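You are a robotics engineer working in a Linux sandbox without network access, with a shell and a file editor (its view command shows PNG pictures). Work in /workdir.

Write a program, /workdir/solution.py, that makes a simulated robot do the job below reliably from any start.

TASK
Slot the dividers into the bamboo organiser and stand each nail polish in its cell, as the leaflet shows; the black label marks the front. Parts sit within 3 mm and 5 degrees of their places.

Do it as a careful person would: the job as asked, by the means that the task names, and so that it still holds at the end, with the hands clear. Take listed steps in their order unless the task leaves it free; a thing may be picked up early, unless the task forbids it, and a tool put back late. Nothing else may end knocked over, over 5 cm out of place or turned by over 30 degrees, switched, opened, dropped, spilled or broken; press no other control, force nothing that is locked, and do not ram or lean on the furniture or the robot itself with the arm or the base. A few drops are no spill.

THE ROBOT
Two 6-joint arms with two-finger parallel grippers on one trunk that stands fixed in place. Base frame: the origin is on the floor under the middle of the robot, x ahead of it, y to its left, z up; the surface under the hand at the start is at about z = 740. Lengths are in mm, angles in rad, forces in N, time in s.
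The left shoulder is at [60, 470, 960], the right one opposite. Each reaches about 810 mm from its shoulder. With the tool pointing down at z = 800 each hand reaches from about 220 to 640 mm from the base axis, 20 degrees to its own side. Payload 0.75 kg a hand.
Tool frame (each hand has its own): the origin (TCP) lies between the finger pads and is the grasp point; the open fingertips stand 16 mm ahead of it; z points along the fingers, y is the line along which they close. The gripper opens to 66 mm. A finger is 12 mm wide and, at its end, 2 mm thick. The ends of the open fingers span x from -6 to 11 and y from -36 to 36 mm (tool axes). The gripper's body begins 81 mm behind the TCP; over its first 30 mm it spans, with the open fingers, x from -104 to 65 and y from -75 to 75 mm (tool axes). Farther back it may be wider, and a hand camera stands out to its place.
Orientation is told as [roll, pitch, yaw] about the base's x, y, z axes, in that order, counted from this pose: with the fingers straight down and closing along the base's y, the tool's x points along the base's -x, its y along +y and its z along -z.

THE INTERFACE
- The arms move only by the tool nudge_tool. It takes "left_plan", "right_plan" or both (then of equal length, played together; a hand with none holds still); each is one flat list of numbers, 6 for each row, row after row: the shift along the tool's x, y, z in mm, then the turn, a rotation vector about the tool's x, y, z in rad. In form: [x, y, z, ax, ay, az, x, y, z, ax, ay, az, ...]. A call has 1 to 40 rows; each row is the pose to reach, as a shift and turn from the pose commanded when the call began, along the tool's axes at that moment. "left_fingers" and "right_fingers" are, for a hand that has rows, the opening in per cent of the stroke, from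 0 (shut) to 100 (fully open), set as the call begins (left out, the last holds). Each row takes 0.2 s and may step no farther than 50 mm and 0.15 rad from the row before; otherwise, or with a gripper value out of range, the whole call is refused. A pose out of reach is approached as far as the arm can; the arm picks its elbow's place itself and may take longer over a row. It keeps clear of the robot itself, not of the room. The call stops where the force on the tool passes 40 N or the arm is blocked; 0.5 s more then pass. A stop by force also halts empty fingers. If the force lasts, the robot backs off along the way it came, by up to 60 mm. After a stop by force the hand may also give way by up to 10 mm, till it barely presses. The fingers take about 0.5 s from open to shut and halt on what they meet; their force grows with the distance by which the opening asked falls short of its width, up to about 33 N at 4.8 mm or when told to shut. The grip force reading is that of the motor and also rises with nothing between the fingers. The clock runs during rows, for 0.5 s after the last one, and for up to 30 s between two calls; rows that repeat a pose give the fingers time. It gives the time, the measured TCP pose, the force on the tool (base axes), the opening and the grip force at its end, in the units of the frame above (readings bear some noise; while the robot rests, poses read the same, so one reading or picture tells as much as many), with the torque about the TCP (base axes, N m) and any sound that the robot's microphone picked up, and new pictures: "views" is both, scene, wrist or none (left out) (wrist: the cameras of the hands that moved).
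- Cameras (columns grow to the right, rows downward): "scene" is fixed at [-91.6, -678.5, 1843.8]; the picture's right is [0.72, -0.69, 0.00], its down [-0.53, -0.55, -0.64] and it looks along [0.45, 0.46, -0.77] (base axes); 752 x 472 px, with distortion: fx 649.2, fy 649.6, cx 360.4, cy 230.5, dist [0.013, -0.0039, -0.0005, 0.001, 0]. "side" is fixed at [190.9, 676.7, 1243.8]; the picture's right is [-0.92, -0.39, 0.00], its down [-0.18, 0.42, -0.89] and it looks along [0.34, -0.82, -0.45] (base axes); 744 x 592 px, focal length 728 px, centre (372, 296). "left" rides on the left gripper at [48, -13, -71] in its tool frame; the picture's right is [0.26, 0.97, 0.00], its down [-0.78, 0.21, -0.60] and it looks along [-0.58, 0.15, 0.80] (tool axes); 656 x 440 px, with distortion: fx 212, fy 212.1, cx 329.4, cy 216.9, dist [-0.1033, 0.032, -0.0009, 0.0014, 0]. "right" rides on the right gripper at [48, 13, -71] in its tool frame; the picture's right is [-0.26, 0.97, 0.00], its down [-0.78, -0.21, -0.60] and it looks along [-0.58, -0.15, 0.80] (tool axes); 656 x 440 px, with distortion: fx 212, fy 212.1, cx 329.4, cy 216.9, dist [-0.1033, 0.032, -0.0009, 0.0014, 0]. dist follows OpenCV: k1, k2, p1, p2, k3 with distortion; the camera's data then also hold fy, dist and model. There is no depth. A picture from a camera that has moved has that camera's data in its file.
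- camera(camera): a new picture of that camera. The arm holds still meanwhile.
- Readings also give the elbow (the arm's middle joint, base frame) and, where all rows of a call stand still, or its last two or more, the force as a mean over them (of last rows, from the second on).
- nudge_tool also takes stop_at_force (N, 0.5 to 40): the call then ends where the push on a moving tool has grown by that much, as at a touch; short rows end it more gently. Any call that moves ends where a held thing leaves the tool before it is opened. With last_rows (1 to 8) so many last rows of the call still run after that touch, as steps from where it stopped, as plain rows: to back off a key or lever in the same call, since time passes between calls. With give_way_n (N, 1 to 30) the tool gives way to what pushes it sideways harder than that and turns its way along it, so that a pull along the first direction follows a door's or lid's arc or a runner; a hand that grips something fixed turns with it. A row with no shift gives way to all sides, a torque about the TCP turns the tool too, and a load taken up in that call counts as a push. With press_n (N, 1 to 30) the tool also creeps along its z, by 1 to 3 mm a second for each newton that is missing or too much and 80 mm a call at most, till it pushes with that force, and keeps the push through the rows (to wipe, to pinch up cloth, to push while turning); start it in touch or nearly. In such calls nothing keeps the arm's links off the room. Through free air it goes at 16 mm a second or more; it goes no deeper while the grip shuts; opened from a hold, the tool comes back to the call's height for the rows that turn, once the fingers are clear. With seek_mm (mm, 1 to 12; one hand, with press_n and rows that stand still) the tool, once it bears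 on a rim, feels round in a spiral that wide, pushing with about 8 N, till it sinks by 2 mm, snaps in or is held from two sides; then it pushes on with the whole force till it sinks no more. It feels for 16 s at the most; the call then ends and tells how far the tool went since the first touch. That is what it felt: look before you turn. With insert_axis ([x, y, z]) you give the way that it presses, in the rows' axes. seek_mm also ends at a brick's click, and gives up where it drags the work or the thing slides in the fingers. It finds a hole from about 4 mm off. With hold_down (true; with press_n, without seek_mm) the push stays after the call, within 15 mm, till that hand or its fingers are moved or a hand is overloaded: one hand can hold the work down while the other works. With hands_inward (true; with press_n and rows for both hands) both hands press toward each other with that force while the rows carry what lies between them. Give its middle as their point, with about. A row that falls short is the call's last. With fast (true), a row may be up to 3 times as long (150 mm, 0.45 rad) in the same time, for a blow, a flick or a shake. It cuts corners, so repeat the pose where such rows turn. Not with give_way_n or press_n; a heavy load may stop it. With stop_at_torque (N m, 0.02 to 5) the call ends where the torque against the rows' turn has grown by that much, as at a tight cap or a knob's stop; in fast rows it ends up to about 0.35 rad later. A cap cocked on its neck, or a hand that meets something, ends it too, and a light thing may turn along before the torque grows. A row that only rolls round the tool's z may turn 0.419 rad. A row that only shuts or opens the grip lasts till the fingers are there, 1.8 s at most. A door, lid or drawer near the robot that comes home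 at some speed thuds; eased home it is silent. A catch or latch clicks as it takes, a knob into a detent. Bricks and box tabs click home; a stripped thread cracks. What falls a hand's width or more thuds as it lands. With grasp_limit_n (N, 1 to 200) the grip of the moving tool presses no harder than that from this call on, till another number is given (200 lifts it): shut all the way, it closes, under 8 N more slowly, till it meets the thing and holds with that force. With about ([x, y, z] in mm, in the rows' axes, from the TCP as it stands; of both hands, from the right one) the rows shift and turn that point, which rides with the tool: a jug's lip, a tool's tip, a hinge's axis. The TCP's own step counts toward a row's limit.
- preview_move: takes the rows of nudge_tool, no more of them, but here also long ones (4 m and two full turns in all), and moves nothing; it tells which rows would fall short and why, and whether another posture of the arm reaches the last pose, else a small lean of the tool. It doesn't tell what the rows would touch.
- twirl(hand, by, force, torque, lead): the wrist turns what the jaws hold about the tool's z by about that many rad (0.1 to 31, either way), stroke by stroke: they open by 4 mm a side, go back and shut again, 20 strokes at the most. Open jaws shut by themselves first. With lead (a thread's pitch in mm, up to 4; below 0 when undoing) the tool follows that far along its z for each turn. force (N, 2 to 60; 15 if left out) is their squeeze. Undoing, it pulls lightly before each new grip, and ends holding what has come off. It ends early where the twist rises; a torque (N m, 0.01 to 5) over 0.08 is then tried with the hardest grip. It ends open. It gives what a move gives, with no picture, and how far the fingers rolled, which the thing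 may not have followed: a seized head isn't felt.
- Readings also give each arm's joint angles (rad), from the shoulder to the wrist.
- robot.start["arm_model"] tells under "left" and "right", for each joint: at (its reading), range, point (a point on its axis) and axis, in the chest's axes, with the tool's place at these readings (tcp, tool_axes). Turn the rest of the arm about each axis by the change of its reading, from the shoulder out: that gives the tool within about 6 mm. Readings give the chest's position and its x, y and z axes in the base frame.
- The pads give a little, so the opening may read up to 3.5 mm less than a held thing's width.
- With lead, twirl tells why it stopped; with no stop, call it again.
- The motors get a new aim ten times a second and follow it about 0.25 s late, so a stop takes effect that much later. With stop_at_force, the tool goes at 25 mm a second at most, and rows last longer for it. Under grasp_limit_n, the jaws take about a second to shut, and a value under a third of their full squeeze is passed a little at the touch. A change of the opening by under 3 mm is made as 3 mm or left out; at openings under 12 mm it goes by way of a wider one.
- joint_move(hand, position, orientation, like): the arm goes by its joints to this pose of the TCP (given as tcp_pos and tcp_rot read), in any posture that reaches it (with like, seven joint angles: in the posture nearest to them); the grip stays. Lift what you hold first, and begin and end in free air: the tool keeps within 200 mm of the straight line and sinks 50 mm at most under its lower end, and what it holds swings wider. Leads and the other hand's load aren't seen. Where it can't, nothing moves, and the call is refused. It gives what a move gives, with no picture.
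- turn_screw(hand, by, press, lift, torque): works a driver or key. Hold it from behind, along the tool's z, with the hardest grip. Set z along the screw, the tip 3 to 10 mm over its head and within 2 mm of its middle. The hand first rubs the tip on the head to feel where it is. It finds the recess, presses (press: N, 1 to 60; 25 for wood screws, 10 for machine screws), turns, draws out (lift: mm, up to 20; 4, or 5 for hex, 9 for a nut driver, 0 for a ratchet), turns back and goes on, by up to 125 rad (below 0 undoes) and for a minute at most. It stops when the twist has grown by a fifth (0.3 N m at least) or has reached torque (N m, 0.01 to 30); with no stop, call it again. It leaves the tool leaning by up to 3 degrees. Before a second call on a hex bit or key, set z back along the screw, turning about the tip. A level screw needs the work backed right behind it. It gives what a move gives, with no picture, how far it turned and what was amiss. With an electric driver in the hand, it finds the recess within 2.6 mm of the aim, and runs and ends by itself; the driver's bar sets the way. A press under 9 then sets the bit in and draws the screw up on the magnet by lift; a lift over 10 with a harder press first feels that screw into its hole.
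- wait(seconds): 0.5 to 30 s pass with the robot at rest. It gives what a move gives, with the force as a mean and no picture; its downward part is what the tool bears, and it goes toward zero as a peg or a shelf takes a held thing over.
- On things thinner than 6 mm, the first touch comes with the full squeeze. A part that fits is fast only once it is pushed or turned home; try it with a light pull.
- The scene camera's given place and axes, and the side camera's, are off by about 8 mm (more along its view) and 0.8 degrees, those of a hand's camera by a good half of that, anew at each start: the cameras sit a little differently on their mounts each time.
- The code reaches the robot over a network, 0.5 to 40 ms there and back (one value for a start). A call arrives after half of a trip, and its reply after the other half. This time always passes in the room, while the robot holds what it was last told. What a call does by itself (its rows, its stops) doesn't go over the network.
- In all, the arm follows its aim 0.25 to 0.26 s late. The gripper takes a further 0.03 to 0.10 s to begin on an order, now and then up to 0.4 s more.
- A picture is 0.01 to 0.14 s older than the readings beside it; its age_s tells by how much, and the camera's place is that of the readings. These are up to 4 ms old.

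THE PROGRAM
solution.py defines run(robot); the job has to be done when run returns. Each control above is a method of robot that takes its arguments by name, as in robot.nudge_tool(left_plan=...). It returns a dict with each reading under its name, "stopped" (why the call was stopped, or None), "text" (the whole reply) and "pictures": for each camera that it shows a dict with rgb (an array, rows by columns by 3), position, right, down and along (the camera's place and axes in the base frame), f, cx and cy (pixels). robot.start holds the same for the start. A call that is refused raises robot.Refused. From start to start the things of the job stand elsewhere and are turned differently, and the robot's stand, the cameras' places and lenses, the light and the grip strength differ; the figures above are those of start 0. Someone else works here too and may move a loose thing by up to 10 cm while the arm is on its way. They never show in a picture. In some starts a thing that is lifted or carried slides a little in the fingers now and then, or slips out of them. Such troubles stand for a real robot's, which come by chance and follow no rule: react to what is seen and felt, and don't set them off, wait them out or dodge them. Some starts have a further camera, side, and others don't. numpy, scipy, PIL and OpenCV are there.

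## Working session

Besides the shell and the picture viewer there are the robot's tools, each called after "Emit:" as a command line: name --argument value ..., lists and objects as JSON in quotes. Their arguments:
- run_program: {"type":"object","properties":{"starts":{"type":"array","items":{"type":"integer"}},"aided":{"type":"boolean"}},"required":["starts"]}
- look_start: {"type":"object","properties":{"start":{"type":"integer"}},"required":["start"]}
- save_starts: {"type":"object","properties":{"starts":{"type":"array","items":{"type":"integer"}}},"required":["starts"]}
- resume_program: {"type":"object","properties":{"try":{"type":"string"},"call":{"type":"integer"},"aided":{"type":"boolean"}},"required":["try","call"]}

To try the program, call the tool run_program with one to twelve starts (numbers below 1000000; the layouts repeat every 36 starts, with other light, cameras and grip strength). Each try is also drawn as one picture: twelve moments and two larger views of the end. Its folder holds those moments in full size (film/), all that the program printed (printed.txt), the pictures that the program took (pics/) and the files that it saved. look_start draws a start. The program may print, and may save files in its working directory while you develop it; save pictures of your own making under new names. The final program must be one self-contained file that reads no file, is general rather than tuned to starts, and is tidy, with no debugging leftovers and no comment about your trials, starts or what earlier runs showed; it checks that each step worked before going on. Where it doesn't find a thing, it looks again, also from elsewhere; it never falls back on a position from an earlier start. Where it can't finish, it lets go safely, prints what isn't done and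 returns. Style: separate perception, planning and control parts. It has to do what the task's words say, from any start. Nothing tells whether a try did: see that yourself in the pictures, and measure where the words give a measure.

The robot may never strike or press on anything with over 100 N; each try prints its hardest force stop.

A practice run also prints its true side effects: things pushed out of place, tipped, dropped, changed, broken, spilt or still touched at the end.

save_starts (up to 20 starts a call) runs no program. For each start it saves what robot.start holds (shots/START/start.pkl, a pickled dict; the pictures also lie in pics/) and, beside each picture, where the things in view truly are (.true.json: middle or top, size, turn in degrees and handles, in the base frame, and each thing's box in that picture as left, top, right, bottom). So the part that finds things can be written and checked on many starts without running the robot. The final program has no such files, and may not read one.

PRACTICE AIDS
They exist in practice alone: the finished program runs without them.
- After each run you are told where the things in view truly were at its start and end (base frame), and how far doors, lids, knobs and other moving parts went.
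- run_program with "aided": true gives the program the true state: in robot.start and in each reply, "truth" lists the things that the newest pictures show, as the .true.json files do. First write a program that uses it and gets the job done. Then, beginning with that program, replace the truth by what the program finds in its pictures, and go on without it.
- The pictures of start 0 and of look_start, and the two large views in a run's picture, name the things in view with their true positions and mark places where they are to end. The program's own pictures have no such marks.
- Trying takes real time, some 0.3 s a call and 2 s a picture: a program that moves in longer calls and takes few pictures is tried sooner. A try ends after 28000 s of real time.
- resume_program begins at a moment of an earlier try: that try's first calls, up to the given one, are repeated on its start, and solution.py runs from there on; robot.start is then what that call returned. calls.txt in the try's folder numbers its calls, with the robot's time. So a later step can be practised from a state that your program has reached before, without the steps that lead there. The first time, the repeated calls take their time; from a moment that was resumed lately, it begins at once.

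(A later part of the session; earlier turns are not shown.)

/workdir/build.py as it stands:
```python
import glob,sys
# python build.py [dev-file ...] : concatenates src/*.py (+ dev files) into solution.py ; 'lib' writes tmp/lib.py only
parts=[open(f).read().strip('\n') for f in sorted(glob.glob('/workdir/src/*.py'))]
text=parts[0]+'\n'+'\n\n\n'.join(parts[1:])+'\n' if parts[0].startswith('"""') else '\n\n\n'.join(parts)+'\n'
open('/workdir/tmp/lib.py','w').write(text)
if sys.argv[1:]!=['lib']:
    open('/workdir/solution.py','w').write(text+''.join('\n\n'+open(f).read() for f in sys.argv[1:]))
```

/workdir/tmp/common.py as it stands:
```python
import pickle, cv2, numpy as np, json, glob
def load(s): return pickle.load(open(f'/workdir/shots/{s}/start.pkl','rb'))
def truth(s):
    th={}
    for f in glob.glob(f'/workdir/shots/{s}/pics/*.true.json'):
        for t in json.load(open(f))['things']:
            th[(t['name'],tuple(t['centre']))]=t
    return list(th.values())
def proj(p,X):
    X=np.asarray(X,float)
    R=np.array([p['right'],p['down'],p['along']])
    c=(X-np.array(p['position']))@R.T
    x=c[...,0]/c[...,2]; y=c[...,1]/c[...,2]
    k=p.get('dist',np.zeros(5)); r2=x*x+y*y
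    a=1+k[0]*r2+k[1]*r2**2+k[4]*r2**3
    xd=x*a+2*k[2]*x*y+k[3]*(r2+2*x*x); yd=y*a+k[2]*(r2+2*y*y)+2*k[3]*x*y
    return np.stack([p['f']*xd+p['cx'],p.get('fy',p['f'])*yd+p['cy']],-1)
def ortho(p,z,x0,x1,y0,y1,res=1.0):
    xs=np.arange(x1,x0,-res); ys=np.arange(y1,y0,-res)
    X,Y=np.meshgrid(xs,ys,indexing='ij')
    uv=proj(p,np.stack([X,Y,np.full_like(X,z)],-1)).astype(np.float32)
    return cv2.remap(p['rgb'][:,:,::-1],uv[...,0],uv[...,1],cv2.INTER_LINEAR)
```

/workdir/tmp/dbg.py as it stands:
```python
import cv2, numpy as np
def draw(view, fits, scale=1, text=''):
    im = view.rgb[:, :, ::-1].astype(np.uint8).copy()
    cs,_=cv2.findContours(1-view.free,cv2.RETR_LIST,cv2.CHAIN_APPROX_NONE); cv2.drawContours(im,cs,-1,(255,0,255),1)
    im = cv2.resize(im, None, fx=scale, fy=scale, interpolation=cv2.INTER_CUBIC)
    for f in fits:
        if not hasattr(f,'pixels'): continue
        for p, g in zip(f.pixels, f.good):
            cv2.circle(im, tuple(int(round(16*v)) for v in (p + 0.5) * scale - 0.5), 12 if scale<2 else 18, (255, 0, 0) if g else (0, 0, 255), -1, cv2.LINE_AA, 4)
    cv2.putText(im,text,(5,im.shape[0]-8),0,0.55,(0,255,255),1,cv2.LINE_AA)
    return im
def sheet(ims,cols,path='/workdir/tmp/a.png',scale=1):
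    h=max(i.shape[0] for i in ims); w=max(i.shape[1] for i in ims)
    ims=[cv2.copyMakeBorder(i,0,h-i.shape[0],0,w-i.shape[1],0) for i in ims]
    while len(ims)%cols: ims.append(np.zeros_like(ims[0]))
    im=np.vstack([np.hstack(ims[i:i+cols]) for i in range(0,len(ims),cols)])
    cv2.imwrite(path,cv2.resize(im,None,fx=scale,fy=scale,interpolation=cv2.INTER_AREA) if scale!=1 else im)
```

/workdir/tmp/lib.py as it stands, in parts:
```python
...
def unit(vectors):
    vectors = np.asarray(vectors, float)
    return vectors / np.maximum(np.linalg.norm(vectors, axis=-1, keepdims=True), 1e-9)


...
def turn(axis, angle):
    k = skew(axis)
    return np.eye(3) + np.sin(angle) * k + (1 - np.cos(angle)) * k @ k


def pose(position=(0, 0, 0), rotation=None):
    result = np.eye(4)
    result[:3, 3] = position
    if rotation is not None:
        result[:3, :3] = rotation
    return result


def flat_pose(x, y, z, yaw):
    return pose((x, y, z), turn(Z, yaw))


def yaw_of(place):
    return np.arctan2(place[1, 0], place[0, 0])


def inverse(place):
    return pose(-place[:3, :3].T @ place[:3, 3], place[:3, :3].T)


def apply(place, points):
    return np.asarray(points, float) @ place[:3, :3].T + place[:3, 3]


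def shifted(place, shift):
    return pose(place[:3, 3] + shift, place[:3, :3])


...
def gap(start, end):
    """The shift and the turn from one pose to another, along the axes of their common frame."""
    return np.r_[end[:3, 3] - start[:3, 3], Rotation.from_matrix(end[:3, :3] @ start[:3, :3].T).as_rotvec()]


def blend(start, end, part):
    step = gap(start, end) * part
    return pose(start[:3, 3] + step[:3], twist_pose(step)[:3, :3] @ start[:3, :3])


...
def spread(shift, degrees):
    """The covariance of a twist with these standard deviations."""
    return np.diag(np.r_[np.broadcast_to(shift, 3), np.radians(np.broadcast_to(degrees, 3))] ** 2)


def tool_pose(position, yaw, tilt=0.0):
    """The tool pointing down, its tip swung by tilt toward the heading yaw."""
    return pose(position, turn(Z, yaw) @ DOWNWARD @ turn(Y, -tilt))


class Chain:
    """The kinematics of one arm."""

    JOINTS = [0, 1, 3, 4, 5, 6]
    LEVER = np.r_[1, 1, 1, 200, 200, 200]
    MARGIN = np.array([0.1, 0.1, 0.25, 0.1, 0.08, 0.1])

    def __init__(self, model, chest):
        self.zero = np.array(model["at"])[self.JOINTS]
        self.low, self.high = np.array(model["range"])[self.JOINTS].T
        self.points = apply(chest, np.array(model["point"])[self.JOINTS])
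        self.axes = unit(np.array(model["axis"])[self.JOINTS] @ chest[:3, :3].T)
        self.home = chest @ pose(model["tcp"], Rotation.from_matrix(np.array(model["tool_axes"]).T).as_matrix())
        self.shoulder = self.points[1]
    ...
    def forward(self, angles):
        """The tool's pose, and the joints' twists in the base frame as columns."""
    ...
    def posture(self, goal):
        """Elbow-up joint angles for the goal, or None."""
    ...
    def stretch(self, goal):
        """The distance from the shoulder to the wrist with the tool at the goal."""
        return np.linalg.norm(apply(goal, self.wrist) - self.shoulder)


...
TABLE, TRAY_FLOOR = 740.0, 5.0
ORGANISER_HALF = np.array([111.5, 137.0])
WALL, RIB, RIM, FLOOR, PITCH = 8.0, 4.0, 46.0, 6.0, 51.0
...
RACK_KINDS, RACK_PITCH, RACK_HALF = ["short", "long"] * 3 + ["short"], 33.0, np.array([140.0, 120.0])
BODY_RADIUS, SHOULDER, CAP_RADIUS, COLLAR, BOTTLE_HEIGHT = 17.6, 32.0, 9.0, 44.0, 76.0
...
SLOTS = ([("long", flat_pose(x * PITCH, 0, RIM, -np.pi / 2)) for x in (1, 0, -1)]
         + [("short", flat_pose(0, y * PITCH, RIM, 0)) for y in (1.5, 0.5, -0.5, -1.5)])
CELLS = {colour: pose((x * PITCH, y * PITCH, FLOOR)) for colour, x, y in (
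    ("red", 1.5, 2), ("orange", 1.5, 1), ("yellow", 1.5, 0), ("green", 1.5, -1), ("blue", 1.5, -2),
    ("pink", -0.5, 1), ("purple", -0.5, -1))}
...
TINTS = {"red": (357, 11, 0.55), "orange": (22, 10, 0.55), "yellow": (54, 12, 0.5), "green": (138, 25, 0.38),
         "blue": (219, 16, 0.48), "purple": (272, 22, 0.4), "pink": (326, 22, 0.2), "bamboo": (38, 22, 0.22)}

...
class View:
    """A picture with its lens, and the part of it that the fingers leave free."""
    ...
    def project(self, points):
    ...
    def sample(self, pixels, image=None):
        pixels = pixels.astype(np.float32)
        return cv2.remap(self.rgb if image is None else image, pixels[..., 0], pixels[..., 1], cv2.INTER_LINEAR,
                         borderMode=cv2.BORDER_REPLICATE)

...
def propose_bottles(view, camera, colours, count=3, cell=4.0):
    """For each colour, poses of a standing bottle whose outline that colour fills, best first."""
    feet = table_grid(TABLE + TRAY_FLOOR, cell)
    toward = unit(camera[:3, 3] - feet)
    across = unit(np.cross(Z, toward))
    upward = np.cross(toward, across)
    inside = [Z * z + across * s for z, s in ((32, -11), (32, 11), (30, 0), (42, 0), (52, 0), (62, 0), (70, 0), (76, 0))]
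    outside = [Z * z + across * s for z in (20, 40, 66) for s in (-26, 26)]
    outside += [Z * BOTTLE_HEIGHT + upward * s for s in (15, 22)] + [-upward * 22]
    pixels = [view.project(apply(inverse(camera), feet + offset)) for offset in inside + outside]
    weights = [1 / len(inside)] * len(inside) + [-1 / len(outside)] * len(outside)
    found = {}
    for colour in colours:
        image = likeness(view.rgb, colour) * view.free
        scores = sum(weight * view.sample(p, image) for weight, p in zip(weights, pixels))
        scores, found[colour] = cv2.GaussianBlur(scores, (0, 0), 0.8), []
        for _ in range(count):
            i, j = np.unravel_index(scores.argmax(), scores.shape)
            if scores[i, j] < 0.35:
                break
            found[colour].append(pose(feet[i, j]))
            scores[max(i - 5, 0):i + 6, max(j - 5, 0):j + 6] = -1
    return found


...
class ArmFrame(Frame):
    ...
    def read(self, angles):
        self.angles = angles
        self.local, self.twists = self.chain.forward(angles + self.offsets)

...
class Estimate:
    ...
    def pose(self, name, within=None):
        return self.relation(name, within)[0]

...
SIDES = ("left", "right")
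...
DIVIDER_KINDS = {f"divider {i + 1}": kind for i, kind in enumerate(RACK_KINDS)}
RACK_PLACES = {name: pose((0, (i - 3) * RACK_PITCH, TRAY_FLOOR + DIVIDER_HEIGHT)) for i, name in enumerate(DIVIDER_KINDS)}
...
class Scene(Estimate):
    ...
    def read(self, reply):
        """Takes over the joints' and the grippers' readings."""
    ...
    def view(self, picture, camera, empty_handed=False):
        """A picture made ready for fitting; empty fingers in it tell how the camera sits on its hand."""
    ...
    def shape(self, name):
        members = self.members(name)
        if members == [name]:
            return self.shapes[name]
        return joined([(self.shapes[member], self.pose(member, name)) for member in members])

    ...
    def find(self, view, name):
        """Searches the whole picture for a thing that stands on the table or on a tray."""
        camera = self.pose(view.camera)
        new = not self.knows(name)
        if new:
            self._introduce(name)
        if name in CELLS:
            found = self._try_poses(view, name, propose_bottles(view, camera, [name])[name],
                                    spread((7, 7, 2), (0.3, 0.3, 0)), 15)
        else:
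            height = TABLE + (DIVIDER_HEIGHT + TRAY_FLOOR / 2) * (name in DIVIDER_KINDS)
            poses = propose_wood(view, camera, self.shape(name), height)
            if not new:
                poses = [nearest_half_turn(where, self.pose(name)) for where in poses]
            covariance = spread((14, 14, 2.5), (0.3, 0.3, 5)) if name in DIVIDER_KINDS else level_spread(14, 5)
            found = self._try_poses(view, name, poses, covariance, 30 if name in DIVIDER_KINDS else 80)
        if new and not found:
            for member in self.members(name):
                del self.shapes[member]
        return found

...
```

View /workdir/tmp/a.png

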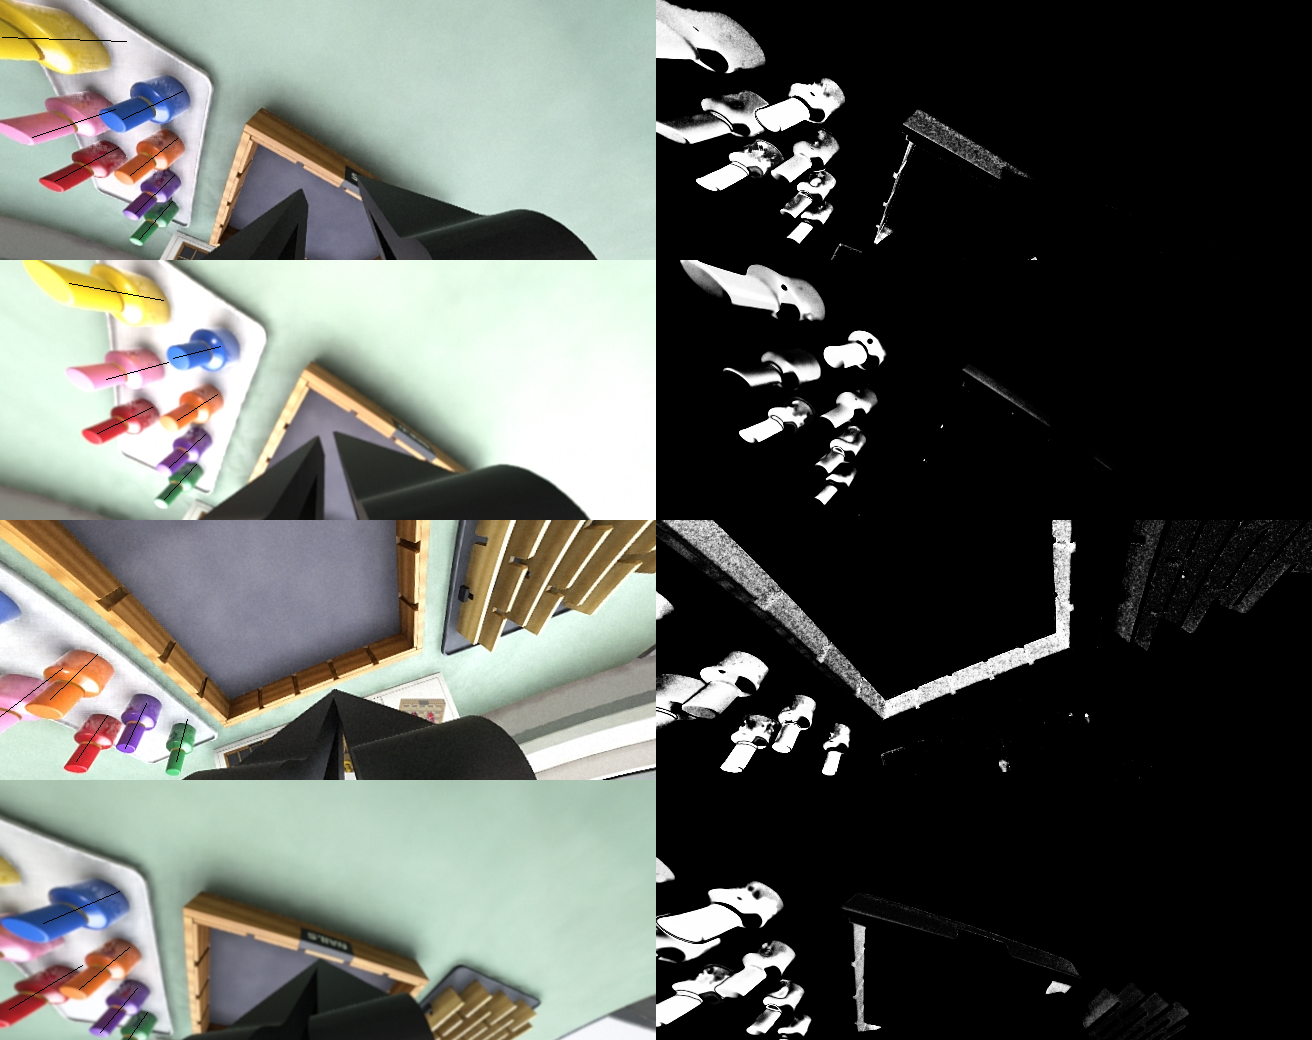

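```bash
cd /workdir; python - <<'E'
s=open('src/30_vision.py').read()
a=s.index('    inside = [Z * z + across'); b=s.index('    pixels = [view.project(apply(inverse(camera), feet')
s=s[:a]+'''    top, foot = Z * BOTTLE_HEIGHT + upward * CAP_RADIUS * toward[..., 2:], -upward * BODY_RADIUS * toward[..., 2:]
    inside = [Z * z + across * s for z, s in ((32, -12), (32, 12), (24, 0), (42, 0), (56, 0), (68, 0))]
    inside += [top - upward * 3, top - upward * 7]
    outside = [Z * z + across * s for z, s in ((20, -25), (20, 25), (50, -22), (50, 22), (72, -17), (72, 17))]
    outside += [top + upward * 10, foot - upward * 4, foot - upward * 10]
'''+s[b:]
open('src/30_vision.py','w').write(s)
s=open('src/50_scene.py').read()
s=s.replace("spread((7, 7, 2), (0.3, 0.3, 0)), 15)","spread((10, 10, 2), (0.3, 0.3, 0)), 15)")
open('src/50_scene.py','w').write(s)
s=open('src/20_models.py').read()
s=s.replace('"pink": (326, 22, 0.2)','"pink": (324, 22, 0.17)')
open('src/20_models.py','w').write(s)
E
python build.py lib; python tmp/e6.py | paste - - - -
cat > src/60_planning.py <<'E'
# --------------------------------------------------------------------------------------------------
# Planning: grips, and where the organiser has to stand for the left hand to reach all its slots and
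# the right hand all its cells.
# --------------------------------------------------------------------------------------------------

HALF_TURN = flat_pose(0, 0, 0, np.pi)
TILTS = np.radians([10, 15, 20, 25, 30, 34, 38, 42])
EASY_STRETCH, FULL_STRETCH = 578.0, 597.0
DIVIDER_LIFT, BOTTLE_CARRY = 62.0, TABLE + FLOOR + BOTTLE_HEIGHT + 20
STAND_FRONT, STAND_TOP = 190.0, 845.0
HAND_CORNERS = np.array([(x, y, z) for x in (-104, 65) for y in (-75, 75) for z in (-81, -111)], float)


def edge_grip(along, tilt):
    """The tool's pose for holding a top edge that runs along x, the fingers centred on a point of it."""
    return tool_pose((along + 8 * np.sin(tilt), 0, -4), 0, tilt)


def divider_grip(kind, tilt):
    """Dividers are held midway between two notches, so that the fingers end up inside cells."""
    return edge_grip(0 if kind == "long" else -PITCH / 2, tilt)


def bottle_grip(yaw, tilt):
    """The tool's pose, in the bottle's frame, with the pads on the middle of its cap."""
    return tool_pose((0, 0, 60), yaw, tilt) @ pose((-3.5, 0, -8))


def wall_grips(side):
    """The tool's poses, in the organiser's frame, for holding either side wall; the least tilted first."""
    return [facing @ pose((0, (1 if side == "left" else -1) * (ORGANISER_HALF[1] - 6), RIM)) @ edge_grip(x, tilt)
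            for tilt in TILTS for x in (-0.5 * PITCH, 0.5 * PITCH, -1.5 * PITCH) for facing in (np.eye(4), HALF_TURN)]


def stretches(chain, tools):
    return np.linalg.norm(tools[..., :3, :3] @ chain.wrist + tools[..., :3, 3] - chain.shoulder, axis=-1)


def strain(chain, tools, lift):
    """How far the arm stretches with the tool at these poses or lifted from them; infinite on the robot's stand."""
    lifted = tools + pose(Z * lift) - np.eye(4)
    corners = (tools[..., None, :3, :3] @ HAND_CORNERS[:, :, None])[..., 0] + tools[..., None, :3, 3]
    on_stand = ((corners[..., 0] < STAND_FRONT) & (corners[..., 2] < STAND_TOP)).any(-1)
    return np.where(on_stand, np.inf, np.maximum(stretches(chain, tools), stretches(chain, lifted)))


def effort(stretch, tilt):
    """A cost that prefers an upright tool and a bent arm."""
    return np.where(stretch > FULL_STRETCH, np.inf, np.degrees(tilt) + 1.2 * np.maximum(stretch - EASY_STRETCH, 0))


def divider_strain(chain, places, kind, tilt):
    """The strain of holding a divider at these poses by the nearer of its two possible grips."""
    return np.min([strain(chain, places @ half @ divider_grip(kind, tilt), DIVIDER_LIFT)
                   for half in (np.eye(4), HALF_TURN)], axis=0)


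def bottle_strain(chain, feet, tilt):
    distance = np.linalg.norm(feet[..., :2] - chain.shoulder[:2], axis=-1) - np.linalg.norm(chain.wrist) * np.sin(tilt)
    return np.hypot(distance, BOTTLE_CARRY + 66 + np.linalg.norm(chain.wrist) * np.cos(tilt) - chain.shoulder[2])


def best_tilt(strain_at):
    costs = [effort(strain_at(tilt), tilt) for tilt in TILTS]
    return TILTS[int(np.argmin(costs))] if np.isfinite(min(costs)) else None


def plan_divider(chain, kind, source, slot):
    """The tilt, and the divider's and the slot's poses turned so that one grip serves at both."""
    tilt = best_tilt(lambda t: max(divider_strain(chain, place, kind, t) for place in (source, slot)))
    if tilt is None:
        return None
    grip = divider_grip(kind, tilt)
    halves = [min((np.eye(4), HALF_TURN), key=lambda half: strain(chain, place @ half @ grip, DIVIDER_LIFT))
              for place in (source, slot)]
    return (grip, *halves)


def heading(chain, point):
    return np.arctan2(*(point[:2] - chain.shoulder[:2])[::-1])


def rectangle(place, half):
    return apply(place, [(x * half[0], y * half[1], 0) for x, y in ((1, 1), (-1, 1), (-1, -1), (1, -1))])[:, :2]


def clearance(places, obstacles):
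    """The gap between the organiser at each of these poses and the nearest of some convex outlines or the stand."""
    local = np.c_[rectangle(np.eye(4), ORGANISER_HALF), np.zeros(4), np.ones(4)]
    corners = (places[..., None, :2, :] @ local[:, :, None])[..., 0]
    gaps = [corners[..., 0].min(-1) - STAND_FRONT + 15]
    for outline in obstacles:
        normals = np.broadcast_to(unit((np.roll(outline, 1, 0) - outline)[:, ::-1] * (1, -1)), places.shape[:-2] + outline.shape)
        axes = np.concatenate([places[..., :2, :2], np.swapaxes(normals, -1, -2)], -1)
        own, other = corners @ axes, outline @ axes
        gaps.append(np.maximum(own.min(-2) - other.max(-2), other.min(-2) - own.max(-2)).max(-1))
    return np.min(gaps, axis=0)


def wall_costs(chain, side, places):
    """The effort of each wall grip (first axis) with the organiser at each pose."""
    costs = []
    for grip in wall_grips(side):
        tools = places @ grip
        outward = np.where(tools[..., 0, 0] < 0, 0, np.inf)
        costs.append(effort(strain(chain, tools, 30), np.arccos(-grip[2, 2])) + outward)
    return np.array(costs)


def plan_slide(start, goal, obstacles):
    """Poses from start to goal for sliding the organiser past the obstacles, or None."""
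    margin = min(14.0, clearance(start, obstacles) - 2, clearance(goal, obstacles) - 2)
    best = None
    for end, pull in itertools.product((start, goal), np.arange(0, 320, 15.0)):
        via = shifted(end, -X * pull)
        path = [start]
        for first, last in ((start, via), (via, goal)):
            count = int(np.linalg.norm(gap(first, last) * Chain.LEVER) / 15)
            path += [blend(first, last, (i + 1) / count) for i in range(count)]
        path = np.array(path + [goal])
        if clearance(path, obstacles).min() >= margin and (best is None or len(path) < len(best)):
            best = path
    return best


def plan_wall_grips(chains, path):
    """A grip for each hand that serves for as much of the path as can be, and how many poses that is."""
    costs = {side: np.maximum.accumulate(wall_costs(chains[side], side, path), axis=1) for side in SIDES}
    count = min(np.isfinite(costs[side]).sum(1).max() for side in SIDES)
    return {side: wall_grips(side)[costs[side][:, count - 1].argmin()] for side in SIDES}, count


def plan_workplace(chains, start, obstacles):
    """The path to the organiser's pose that the two arms work at with the least effort, or None."""
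    places = np.array([flat_pose(x, y, start[2, 3], yaw_of(start) + yaw) for x in np.arange(300, 620, 10.0)
                       for y in np.arange(-200, 201, 10.0) for yaw in np.radians(np.arange(-45, 46, 7.5))])
    places = places[clearance(places, obstacles) > 18]
    efforts = [np.min([effort(divider_strain(chains["left"], places @ slot, kind, tilt), tilt) for tilt in TILTS], axis=0)
               for kind, slot in SLOTS]
    efforts += [np.min([effort(bottle_strain(chains["right"], (places @ cell)[:, :3, 3], tilt), tilt) for tilt in TILTS], axis=0)
                for cell in CELLS.values()]
    costs = 0.5 * (np.max(efforts, axis=0) + np.mean(efforts, axis=0))
    costs += [0.02 * np.linalg.norm(gap(start, place) * Chain.LEVER) for place in places]
    best = np.inf, None
    for index in np.argsort(costs)[:60]:
        if costs[index] >= best[0]:
            break
        path = plan_slide(start, places[index], obstacles)
        if path is not None and all(np.isfinite(wall_costs(chains[side], side, path).min(0)).all() for side in SIDES):
            cost = costs[index] + 6 * (plan_wall_grips(chains, path)[1] < len(path))
            best = min(best, (cost, path), key=lambda option: option[0])
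    return best[1]


def watching_pose(side, point, distance=300.0):
    """The tool's pose for the free hand's camera to look across at a point from its own side of the table."""
    yaw = np.radians(110) * (1 if side == "right" else -1)
    return tool_pose(point + turn(Z, yaw) @ (85 - distance, 0, 0.57 * distance), yaw, np.radians(55))
E
python build.py lib
cat > tmp/p1.py <<'E'
import sys,time,pickle; sys.path.insert(0,'tmp')
from lib import *
from common import load
np.set_printoptions(precision=0,suppress=True,linewidth=200)
S=Scene(load(0)); ch=S.chains
for ox in (540,590):
  for oy in (-140,-90,-40,10,60):
    for ry in (-8,8):
        O=flat_pose(ox,oy,740,0); R=flat_pose(ox+10,oy+295,740,np.radians(ry))
        obs=[rectangle(R,RACK_HALF),rectangle(flat_pose(ox+20,oy-260,740,0),(138,78))]
        t=time.time(); path=plan_workplace(ch,O,obs)
        if path is None: print(ox,oy,ry,'none'); continue
        W=path[-1]; g,c=plan_wall_grips(ch,path)
        tl=[np.degrees(best_tilt(lambda t:divider_strain(ch['left'],W@s,k,t))) for k,s in SLOTS]
        tb=[np.degrees(best_tilt(lambda t:bottle_strain(ch['right'],(W@s)[:3,3],t))) for s in CELLS.values()]
        R2=flat_pose(ox+25,oy+295,740,np.radians(ry))
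        tp=[best_tilt(lambda t:divider_strain(ch['left'],R2@RACK_PLACES[n],k,t)) for n,k in list(DIVIDER_KINDS.items())[:2]]
        tg=best_tilt(lambda t:bottle_strain(ch['right'],np.array([ox+116,oy-223,745]),t))
        print(ox,oy,ry,'%.1fs'%(time.time()-t),W[:2,3],'%.0f'%np.degrees(yaw_of(W)),len(path),c,[(int(v[0,3]),int(np.degrees(np.arccos(-v[2,2])))) for v in g.values()],np.array(tl),np.array(tb),np.degrees(np.array(tp+[tg],float)),[ch[sd].posture(watching_pose(sd,W[:3,3]+Z*66)).round(1).tolist() if ch[sd].posture(watching_pose(sd,W[:3,3]+Z*66)) is not None else None for sd in ('right',)])
E
python tmp/p1.py
```

```text
4 blue along -18 across -1 | found 3.4	4 orange along -21 across -1 | found 3.7	4 purple along -26 across 3 | found 5.2	4 green along -31 across -2 | found 7.8
4 yellow along -42 across 3 | found 9.0	4 pink along -7 across 3 | found 7.1	4 red along -21 across -3 | found 4.1	30 blue along -9 across -1 | found 2.4
30 orange along -17 across -1 | found 1.9	30 purple along -16 across -0 | found 2.9	30 green along -18 across -2 | found 3.2	30 yellow along -17 across -0 | found 2.2
30 pink along -27 across 2 | found None	30 red along -14 across -1 | found 0.8	found None	0 orange along -15 across -3 | found 1.8
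0 purple along 1 across 2 | found 1.3	0 green along -15 across -1 | found 2.4	found None	found None
0 red along -15 across -2 | found 1.2	11 blue along -13 across -1 | found 2.1	11 orange along -2 across -0 | found 1.3	11 purple along -12 across 2 | found 1.4
11 green along -18 across -2 | found 2.5	found None	found None	11 red along -19 across 0 | found 2.7
540 -140 -8 none
540 -140 8 none
540 -90 -8 0.4s [370. -50.] -15 14 14 [(-75, 10), (-24, 10)] [34. 15. 10. 10. 10. 15. 38.] [25. 15. 10. 10. 10. 10. 10.] [10. 10. 15.] [[0.1, 0.4, 1.6, 0.9, 1.5, -2.0]]
540 -90 8 none
540 -40 -8 0.4s [340. -30.] -15 15 15 [(-24, 10), (-24, 10)] [20. 10. 10. 10. 10. 10. 20.] [25. 10. 10. 10. 10. 10. 10.] [10. 10. 20.] [[0.2, 0.3, 1.7, 1.0, 1.4, -2.0]]
540 -40 8 0.4s [340. -30.] -15 15 15 [(-24, 10), (-24, 10)] [20. 10. 10. 10. 10. 10. 20.] [25. 10. 10. 10. 10. 10. 10.] [10. 10. 20.] [[0.2, 0.3, 1.7, 1.0, 1.4, -2.0]]
540 10 -8 0.4s [310. -10.] 0 17 17 [(-24, 10), (-24, 10)] [10. 10. 10. 10. 10. 10. 25.] [25. 15. 10. 10. 10. 10. 10.] [10. 10. 25.] [[0.3, 0.2, 1.8, 1.0, 1.3, -2.0]]
540 10 8 0.4s [310. -10.] 0 17 17 [(-24, 10), (-24, 10)] [10. 10. 10. 10. 10. 10. 25.] [25. 15. 10. 10. 10. 10. 10.] [10. 10. 25.] [[0.3, 0.2, 1.8, 1.0, 1.3, -2.0]]
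540 60 -8 0.7s [370.  30.] -38 26 26 [(-24, 10), (-75, 10)] [10. 10. 10. 10. 10. 10. 10.] [38. 25. 10. 10. 10. 25. 10.] [10. 10. 34.] [[0.3, 0.5, 1.5, 1.0, 1.4, -1.9]]
540 60 8 0.7s [370.  30.] -38 26 26 [(-24, 10), (-75, 10)] [10. 10. 10. 10. 10. 10. 10.] [38. 25. 10. 10. 10. 25. 10.] [10. 10. 34.] [[0.3, 0.5, 1.5, 1.0, 1.4, -1.9]]
590 -140 -8 1.1s [310. -10.] 0 28 15 [(-72, 34), (-24, 10)] [10. 10. 10. 10. 10. 10. 25.] [25. 15. 10. 10. 10. 10. 10.] [30. 34. 30.] [[0.3, 0.2, 1.8, 1.0, 1.3, -2.0]]
590 -140 8 2.6s [310. -10.] 0 27 15 [(-72, 34), (-24, 10)] [10. 10. 10. 10. 10. 10. 25.] [25. 15. 10. 10. 10. 10. 10.] [nan 42. 30.] [[0.3, 0.2, 1.8, 1.0, 1.3, -2.0]]
590 -90 -8 0.5s [340. -30.] -15 19 19 [(-73, 19), (-24, 10)] [20. 10. 10. 10. 10. 10. 20.] [25. 10. 10. 10. 10. 10. 10.] [20. 25. 30.] [[0.2, 0.3, 1.7, 1.0, 1.4, -2.0]]
590 -90 8 0.5s [310. -10.] 0 23 23 [(-21, 29), (-24, 10)] [10. 10. 10. 10. 10. 10. 25.] [25. 15. 10. 10. 10. 10. 10.] [38. 34. 30.] [[0.3, 0.2, 1.8, 1.0, 1.3, -2.0]]
590 -40 -8 0.5s [340. -30.] -15 19 19 [(-75, 10), (-24, 10)] [20. 10. 10. 10. 10. 10. 20.] [25. 10. 10. 10. 10. 10. 10.] [10. 15. 34.] [[0.2, 0.3, 1.7, 1.0, 1.4, -2.0]]
590 -40 8 0.5s [340. -30.] -15 19 19 [(-75, 10), (-24, 10)] [20. 10. 10. 10. 10. 10. 20.] [25. 10. 10. 10. 10. 10. 10.] [25. 20. 34.] [[0.2, 0.3, 1.7, 1.0, 1.4, -2.0]]
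590 10 -8 0.5s [340. -30.] -15 20 20 [(-24, 10), (-75, 10)] [20. 10. 10. 10. 10. 10. 20.] [25. 10. 10. 10. 10. 10. 10.] [10. 10. 42.] [[0.2, 0.3, 1.7, 1.0, 1.4, -2.0]]
590 10 8 0.5s [340. -30.] -15 20 20 [(-24, 10), (-75, 10)] [20. 10. 10. 10. 10. 10. 20.] [25. 10. 10. 10. 10. 10. 10.] [15. 15. 42.] [[0.2, 0.3, 1.7, 1.0, 1.4, -2.0]]
590 60 -8 0.5s [340. -30.] -15 24 24 [(-24, 10), (-75, 10)] [20. 10. 10. 10. 10. 10. 20.] [25. 10. 10. 10. 10. 10. 10.] [10. 10. 42.] [[0.2, 0.3, 1.7, 1.0, 1.4, -2.0]]
590 60 8 0.5s [340. -30.] -15 24 24 [(-24, 10), (-75, 10)] [20. 10. 10. 10. 10. 10. 20.] [25. 10. 10. 10. 10. 10. 10.] [10. 10. 42.] [[0.2, 0.3, 1.7, 1.0, 1.4, -2.0]]
```

```bash
cd /workdir; cat > tmp/lay.py <<'E'
import sys,pickle; sys.path.insert(0,'tmp')
from common import *
out={}
for s in range(36):
    tr=truth(s); org=[t for t in tr if 'organiser' in t['name']]; div=[t for t in tr if 'divider' in t['name']]; bt=np.array([t['centre'] for t in tr if 'bottle' in t['name']])
    c=np.array([t['centre'] for t in div]); c=c[np.argsort(c[:,1])]; d=c[-1]-c[0]
    o=org[0]['centre'][:2] if org else [bt[:,0].min()+76,bt[:,1].max()+223]
    out[s]=(o,c.mean(0)[:2],np.arctan2(-d[0],d[1]))
for s in sorted(out,key=lambda s:tuple(out[s][0])): o,c,y=out[s]; print(s,[int(v) for v in o],(c-o).round().astype(int).tolist(),int(round(np.degrees(y))),end=' ; ')
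pickle.dump(out,open('tmp/layouts.pkl','wb'))
E
python tmp/lay.py
```

```text
0 [540, -140] [25, 310] 0 ; 9 [540, -140] [12, 323] -1 ; 26 [540, -140] [10, 297] 2 ; 31 [540, -140] [25, 318] -3 ; 5 [540, -90] [11, 314] -4 ; 17 [540, -90] [14, 295] -1 ; 3 [540, -40] [21, 306] -1 ; 4 [540, -40] [22, 314] -5 ; 6 [540, -40] [23, 306] -2 ; 7 [540, -40] [20, 304] -1 ; 8 [540, -40] [19, 308] -1 ; 10 [540, -40] [16, 319] -8 ; 12 [540, -40] [12, 300] 5 ; 14 [540, -40] [25, 295] 0 ; 19 [540, -40] [17, 312] -1 ; 21 [540, -40] [21, 299] 1 ; 22 [540, -40] [17, 307] 8 ; 29 [540, -40] [25, 295] 0 ; 32 [540, -40] [20, 323] 1 ; 34 [540, -40] [26, 320] 1 ; 11 [540, 10] [13, 314] -2 ; 18 [540, 10] [19, 305] -4 ; 20 [540, 10] [11, 295] -1 ; 24 [540, 10] [11, 319] -3 ; 27 [540, 10] [28, 297] 2 ; 33 [540, 10] [24, 310] 0 ; 30 [540, 60] [21, 298] -5 ; 35 [540, 60] [11, 299] 1 ; 1 [590, -90] [13, 321] -3 ; 13 [590, -40] [13, 293] 1 ; 16 [590, -40] [18, 302] 2 ; 23 [590, -40] [14, 311] 3 ; 15 [590, 10] [21, 299] 0 ; 25 [590, 10] [10, 295] 4 ; 28 [590, 10] [19, 294] -4 ; 2 [590, 60] [13, 295] -2 ; 
```

```bash
cd /workdir; python - <<'E'
s=open('src/60_planning.py').read()
s=s.replace("578.0, 597.0","578.0, 599.0").replace("np.arange(-45, 46, 7.5)","np.arange(-60, 46, 5)").replace("clearance(places, obstacles) > 18","clearance(places, obstacles) > 15")
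s=s.replace("STAND_FRONT, STAND_TOP = 190.0","STAND_FRONT, STAND_TOP = 188.0")
open('src/60_planning.py','w').write(s)
s=open('src/10_geometry.py').read()
s=s.replace("[0.1, 0.1, 0.25, 0.1, 0.08, 0.1]","[0.1, 0.1, 0.12, 0.1, 0.06, 0.1]")
open('src/10_geometry.py','w').write(s)
E
python build.py lib
cat > tmp/p1.py <<'E'
import sys,time,pickle; sys.path.insert(0,'tmp')
from lib import *
from common import load
np.set_printoptions(precision=0,suppress=True,linewidth=200)
S=Scene(load(0)); ch=S.chains; lay=pickle.load(open('tmp/layouts.pkl','rb'))
for s in (0,9,26,31,5,17,10,22,20,30,35,1,13,25,2):
        (ox,oy),c,ry=lay[s]
        O=flat_pose(ox,oy,740,0); R=flat_pose(*c,740,ry)
        obs=[rectangle(R,RACK_HALF),rectangle(flat_pose(ox+20,oy-260,740,0),(138,78))]
        t=time.time(); path=plan_workplace(ch,O,obs)
        if path is None: print(s,ox,oy,'none'); continue
        W=path[-1]; g,c=plan_wall_grips(ch,path)
        tl=[np.degrees(best_tilt(lambda t:divider_strain(ch['left'],W@s,k,t))) for k,s in SLOTS]
        tb=[np.degrees(best_tilt(lambda t:bottle_strain(ch['right'],(W@s)[:3,3],t))) for s in CELLS.values()]
        tp=[best_tilt(lambda t:divider_strain(ch['left'],R@RACK_PLACES[n],k,t)) for n,k in list(DIVIDER_KINDS.items())[:2]]
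        tg=best_tilt(lambda t:bottle_strain(ch['right'],np.array([ox+116,oy-223,745]),t))
        print(s,ox,oy,'%.1fs'%(time.time()-t),W[:2,3],'%.0f'%np.degrees(yaw_of(W)),len(path),c,[(int(v[0,3]),int(np.degrees(np.arccos(-v[2,2])))) for v in g.values()],np.array(tl),np.array(tb),np.degrees(np.array(tp+[tg],float)))
q=np.array([0,0,0.035,0,1,0]); 
for e in (0.035,0.1,0.15,0.2,0.25,0.3,0.4,0.5,0.6): q[2]=e; print(e,ch['left'].stretch(ch['left'].forward(q)[0]).round(1),end='; ')
E
python tmp/p1.py
```

```text
0 540.0 -140.0 none
9 540.0 -140.0 none
26 540.0 -140.0 none
31 540.0 -140.0 none
5 540.0 -90.0 0.7s [340. -30.] -15 16 16 [(-75, 10), (-24, 10)] [20. 10. 10. 10. 10. 10. 20.] [25. 10. 10. 10. 10. 10. 10.] [10. 10. 15.]
17 540.0 -90.0 0.6s [350. -60.] -20 15 15 [(-75, 10), (-24, 10)] [38. 15. 10. 10. 10. 15. 25.] [20. 10. 10. 10. 10. 10. 10.] [10. 10. 15.]
10 540.0 -40.0 0.7s [340. -20.] -20 16 16 [(-24, 10), (-24, 10)] [15. 10. 10. 10. 10. 10. 10.] [25. 15. 10. 10. 10. 10. 10.] [10. 10. 20.]
22 540.0 -40.0 0.6s [340. -20.] -20 16 16 [(-24, 10), (-24, 10)] [15. 10. 10. 10. 10. 10. 10.] [25. 15. 10. 10. 10. 10. 10.] [10. 10. 20.]
20 540.0 10.0 0.6s [340. -20.] -20 23 23 [(-24, 10), (-24, 10)] [15. 10. 10. 10. 10. 10. 10.] [25. 15. 10. 10. 10. 10. 10.] [10. 10. 25.]
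30 540.0 60.0 1.1s [380.  40.] -60 30 30 [(-24, 10), (-75, 10)] [10. 10. 10. 10. 10. 10. 10.] [30. 20. 10. 10. 10. 30. 10.] [10. 10. 34.]
35 540.0 60.0 1.0s [380.  40.] -60 30 30 [(-24, 10), (-75, 10)] [10. 10. 10. 10. 10. 10. 10.] [30. 20. 10. 10. 10. 30. 10.] [10. 10. 34.]
1 590.0 -90.0 0.9s [340. -20.] -20 19 19 [(-73, 19), (-24, 10)] [15. 10. 10. 10. 10. 10. 10.] [25. 15. 10. 10. 10. 10. 10.] [15. 15. 30.]
13 590.0 -40.0 0.8s [340. -20.] -20 19 19 [(-75, 10), (-24, 10)] [15. 10. 10. 10. 10. 10. 10.] [25. 15. 10. 10. 10. 10. 10.] [15. 15. 34.]
25 590.0 10.0 0.8s [340. -20.] -20 20 20 [(-24, 10), (-75, 10)] [15. 10. 10. 10. 10. 10. 10.] [25. 15. 10. 10. 10. 10. 10.] [10. 10. 42.]
2 590.0 60.0 0.8s [340. -20.] -20 24 24 [(-24, 10), (-75, 10)] [15. 10. 10. 10. 10. 10. 10.] [25. 15. 10. 10. 10. 10. 10.] [10. 10. 42.]
0.035 603.8; 0.1 605.1; 0.15 605.6; 0.2 605.8; 0.25 605.6; 0.3 605.0; 0.4 602.6; 0.5 598.8; 0.6 593.5; 
```

```bash
cd /workdir; cat > tmp/h1.py <<'E'
import sys,time,pickle; sys.path.insert(0,'tmp')
from lib import *
from dbg import *
from common import load
ims=[]
for s,cam,side in ((7,'scene','left'),(19,'scene','right'),(8,'scene','left'),(22,'scene','left'),(0,'side','left'),(4,'side','left'),(6,'side','left'),(9,'side','left')):
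    st=load(s)
    if cam not in st['pictures']: continue
    S=Scene(st); v=View(st['pictures'][cam],cam+' camera'); T=S.pose(side+' tool',v.camera); c=v.project(apply(T,(0,0,-70))); k=v.focal[0]/apply(T,(0,0,-70))[2]*190
    g=np.stack(np.meshgrid(np.linspace(-k,k,450),np.linspace(-k,k,450)),-1)+c
    im=(255*(v.sample(g)/255)**0.6)[:,:,::-1].astype(np.uint8).copy()
    P=((v.project(apply(T,HAND_CORNERS))-c)/k*225+225).astype(int)
    for i in range(8):
        for j in range(i):
            if bin(i^j).count('1')==1: cv2.line(im,tuple(P[i]),tuple(P[j]),(0,0,255),1)
    for p in ((0,0,0),(48,0,-71)): cv2.circle(im,tuple(((v.project(apply(T,p))-c)/k*225+225).astype(int)),3,(0,255,0),-1)
    ims.append(im)
sheet(ims,4)
E
python tmp/h1.py
```

```text
(no output)
```

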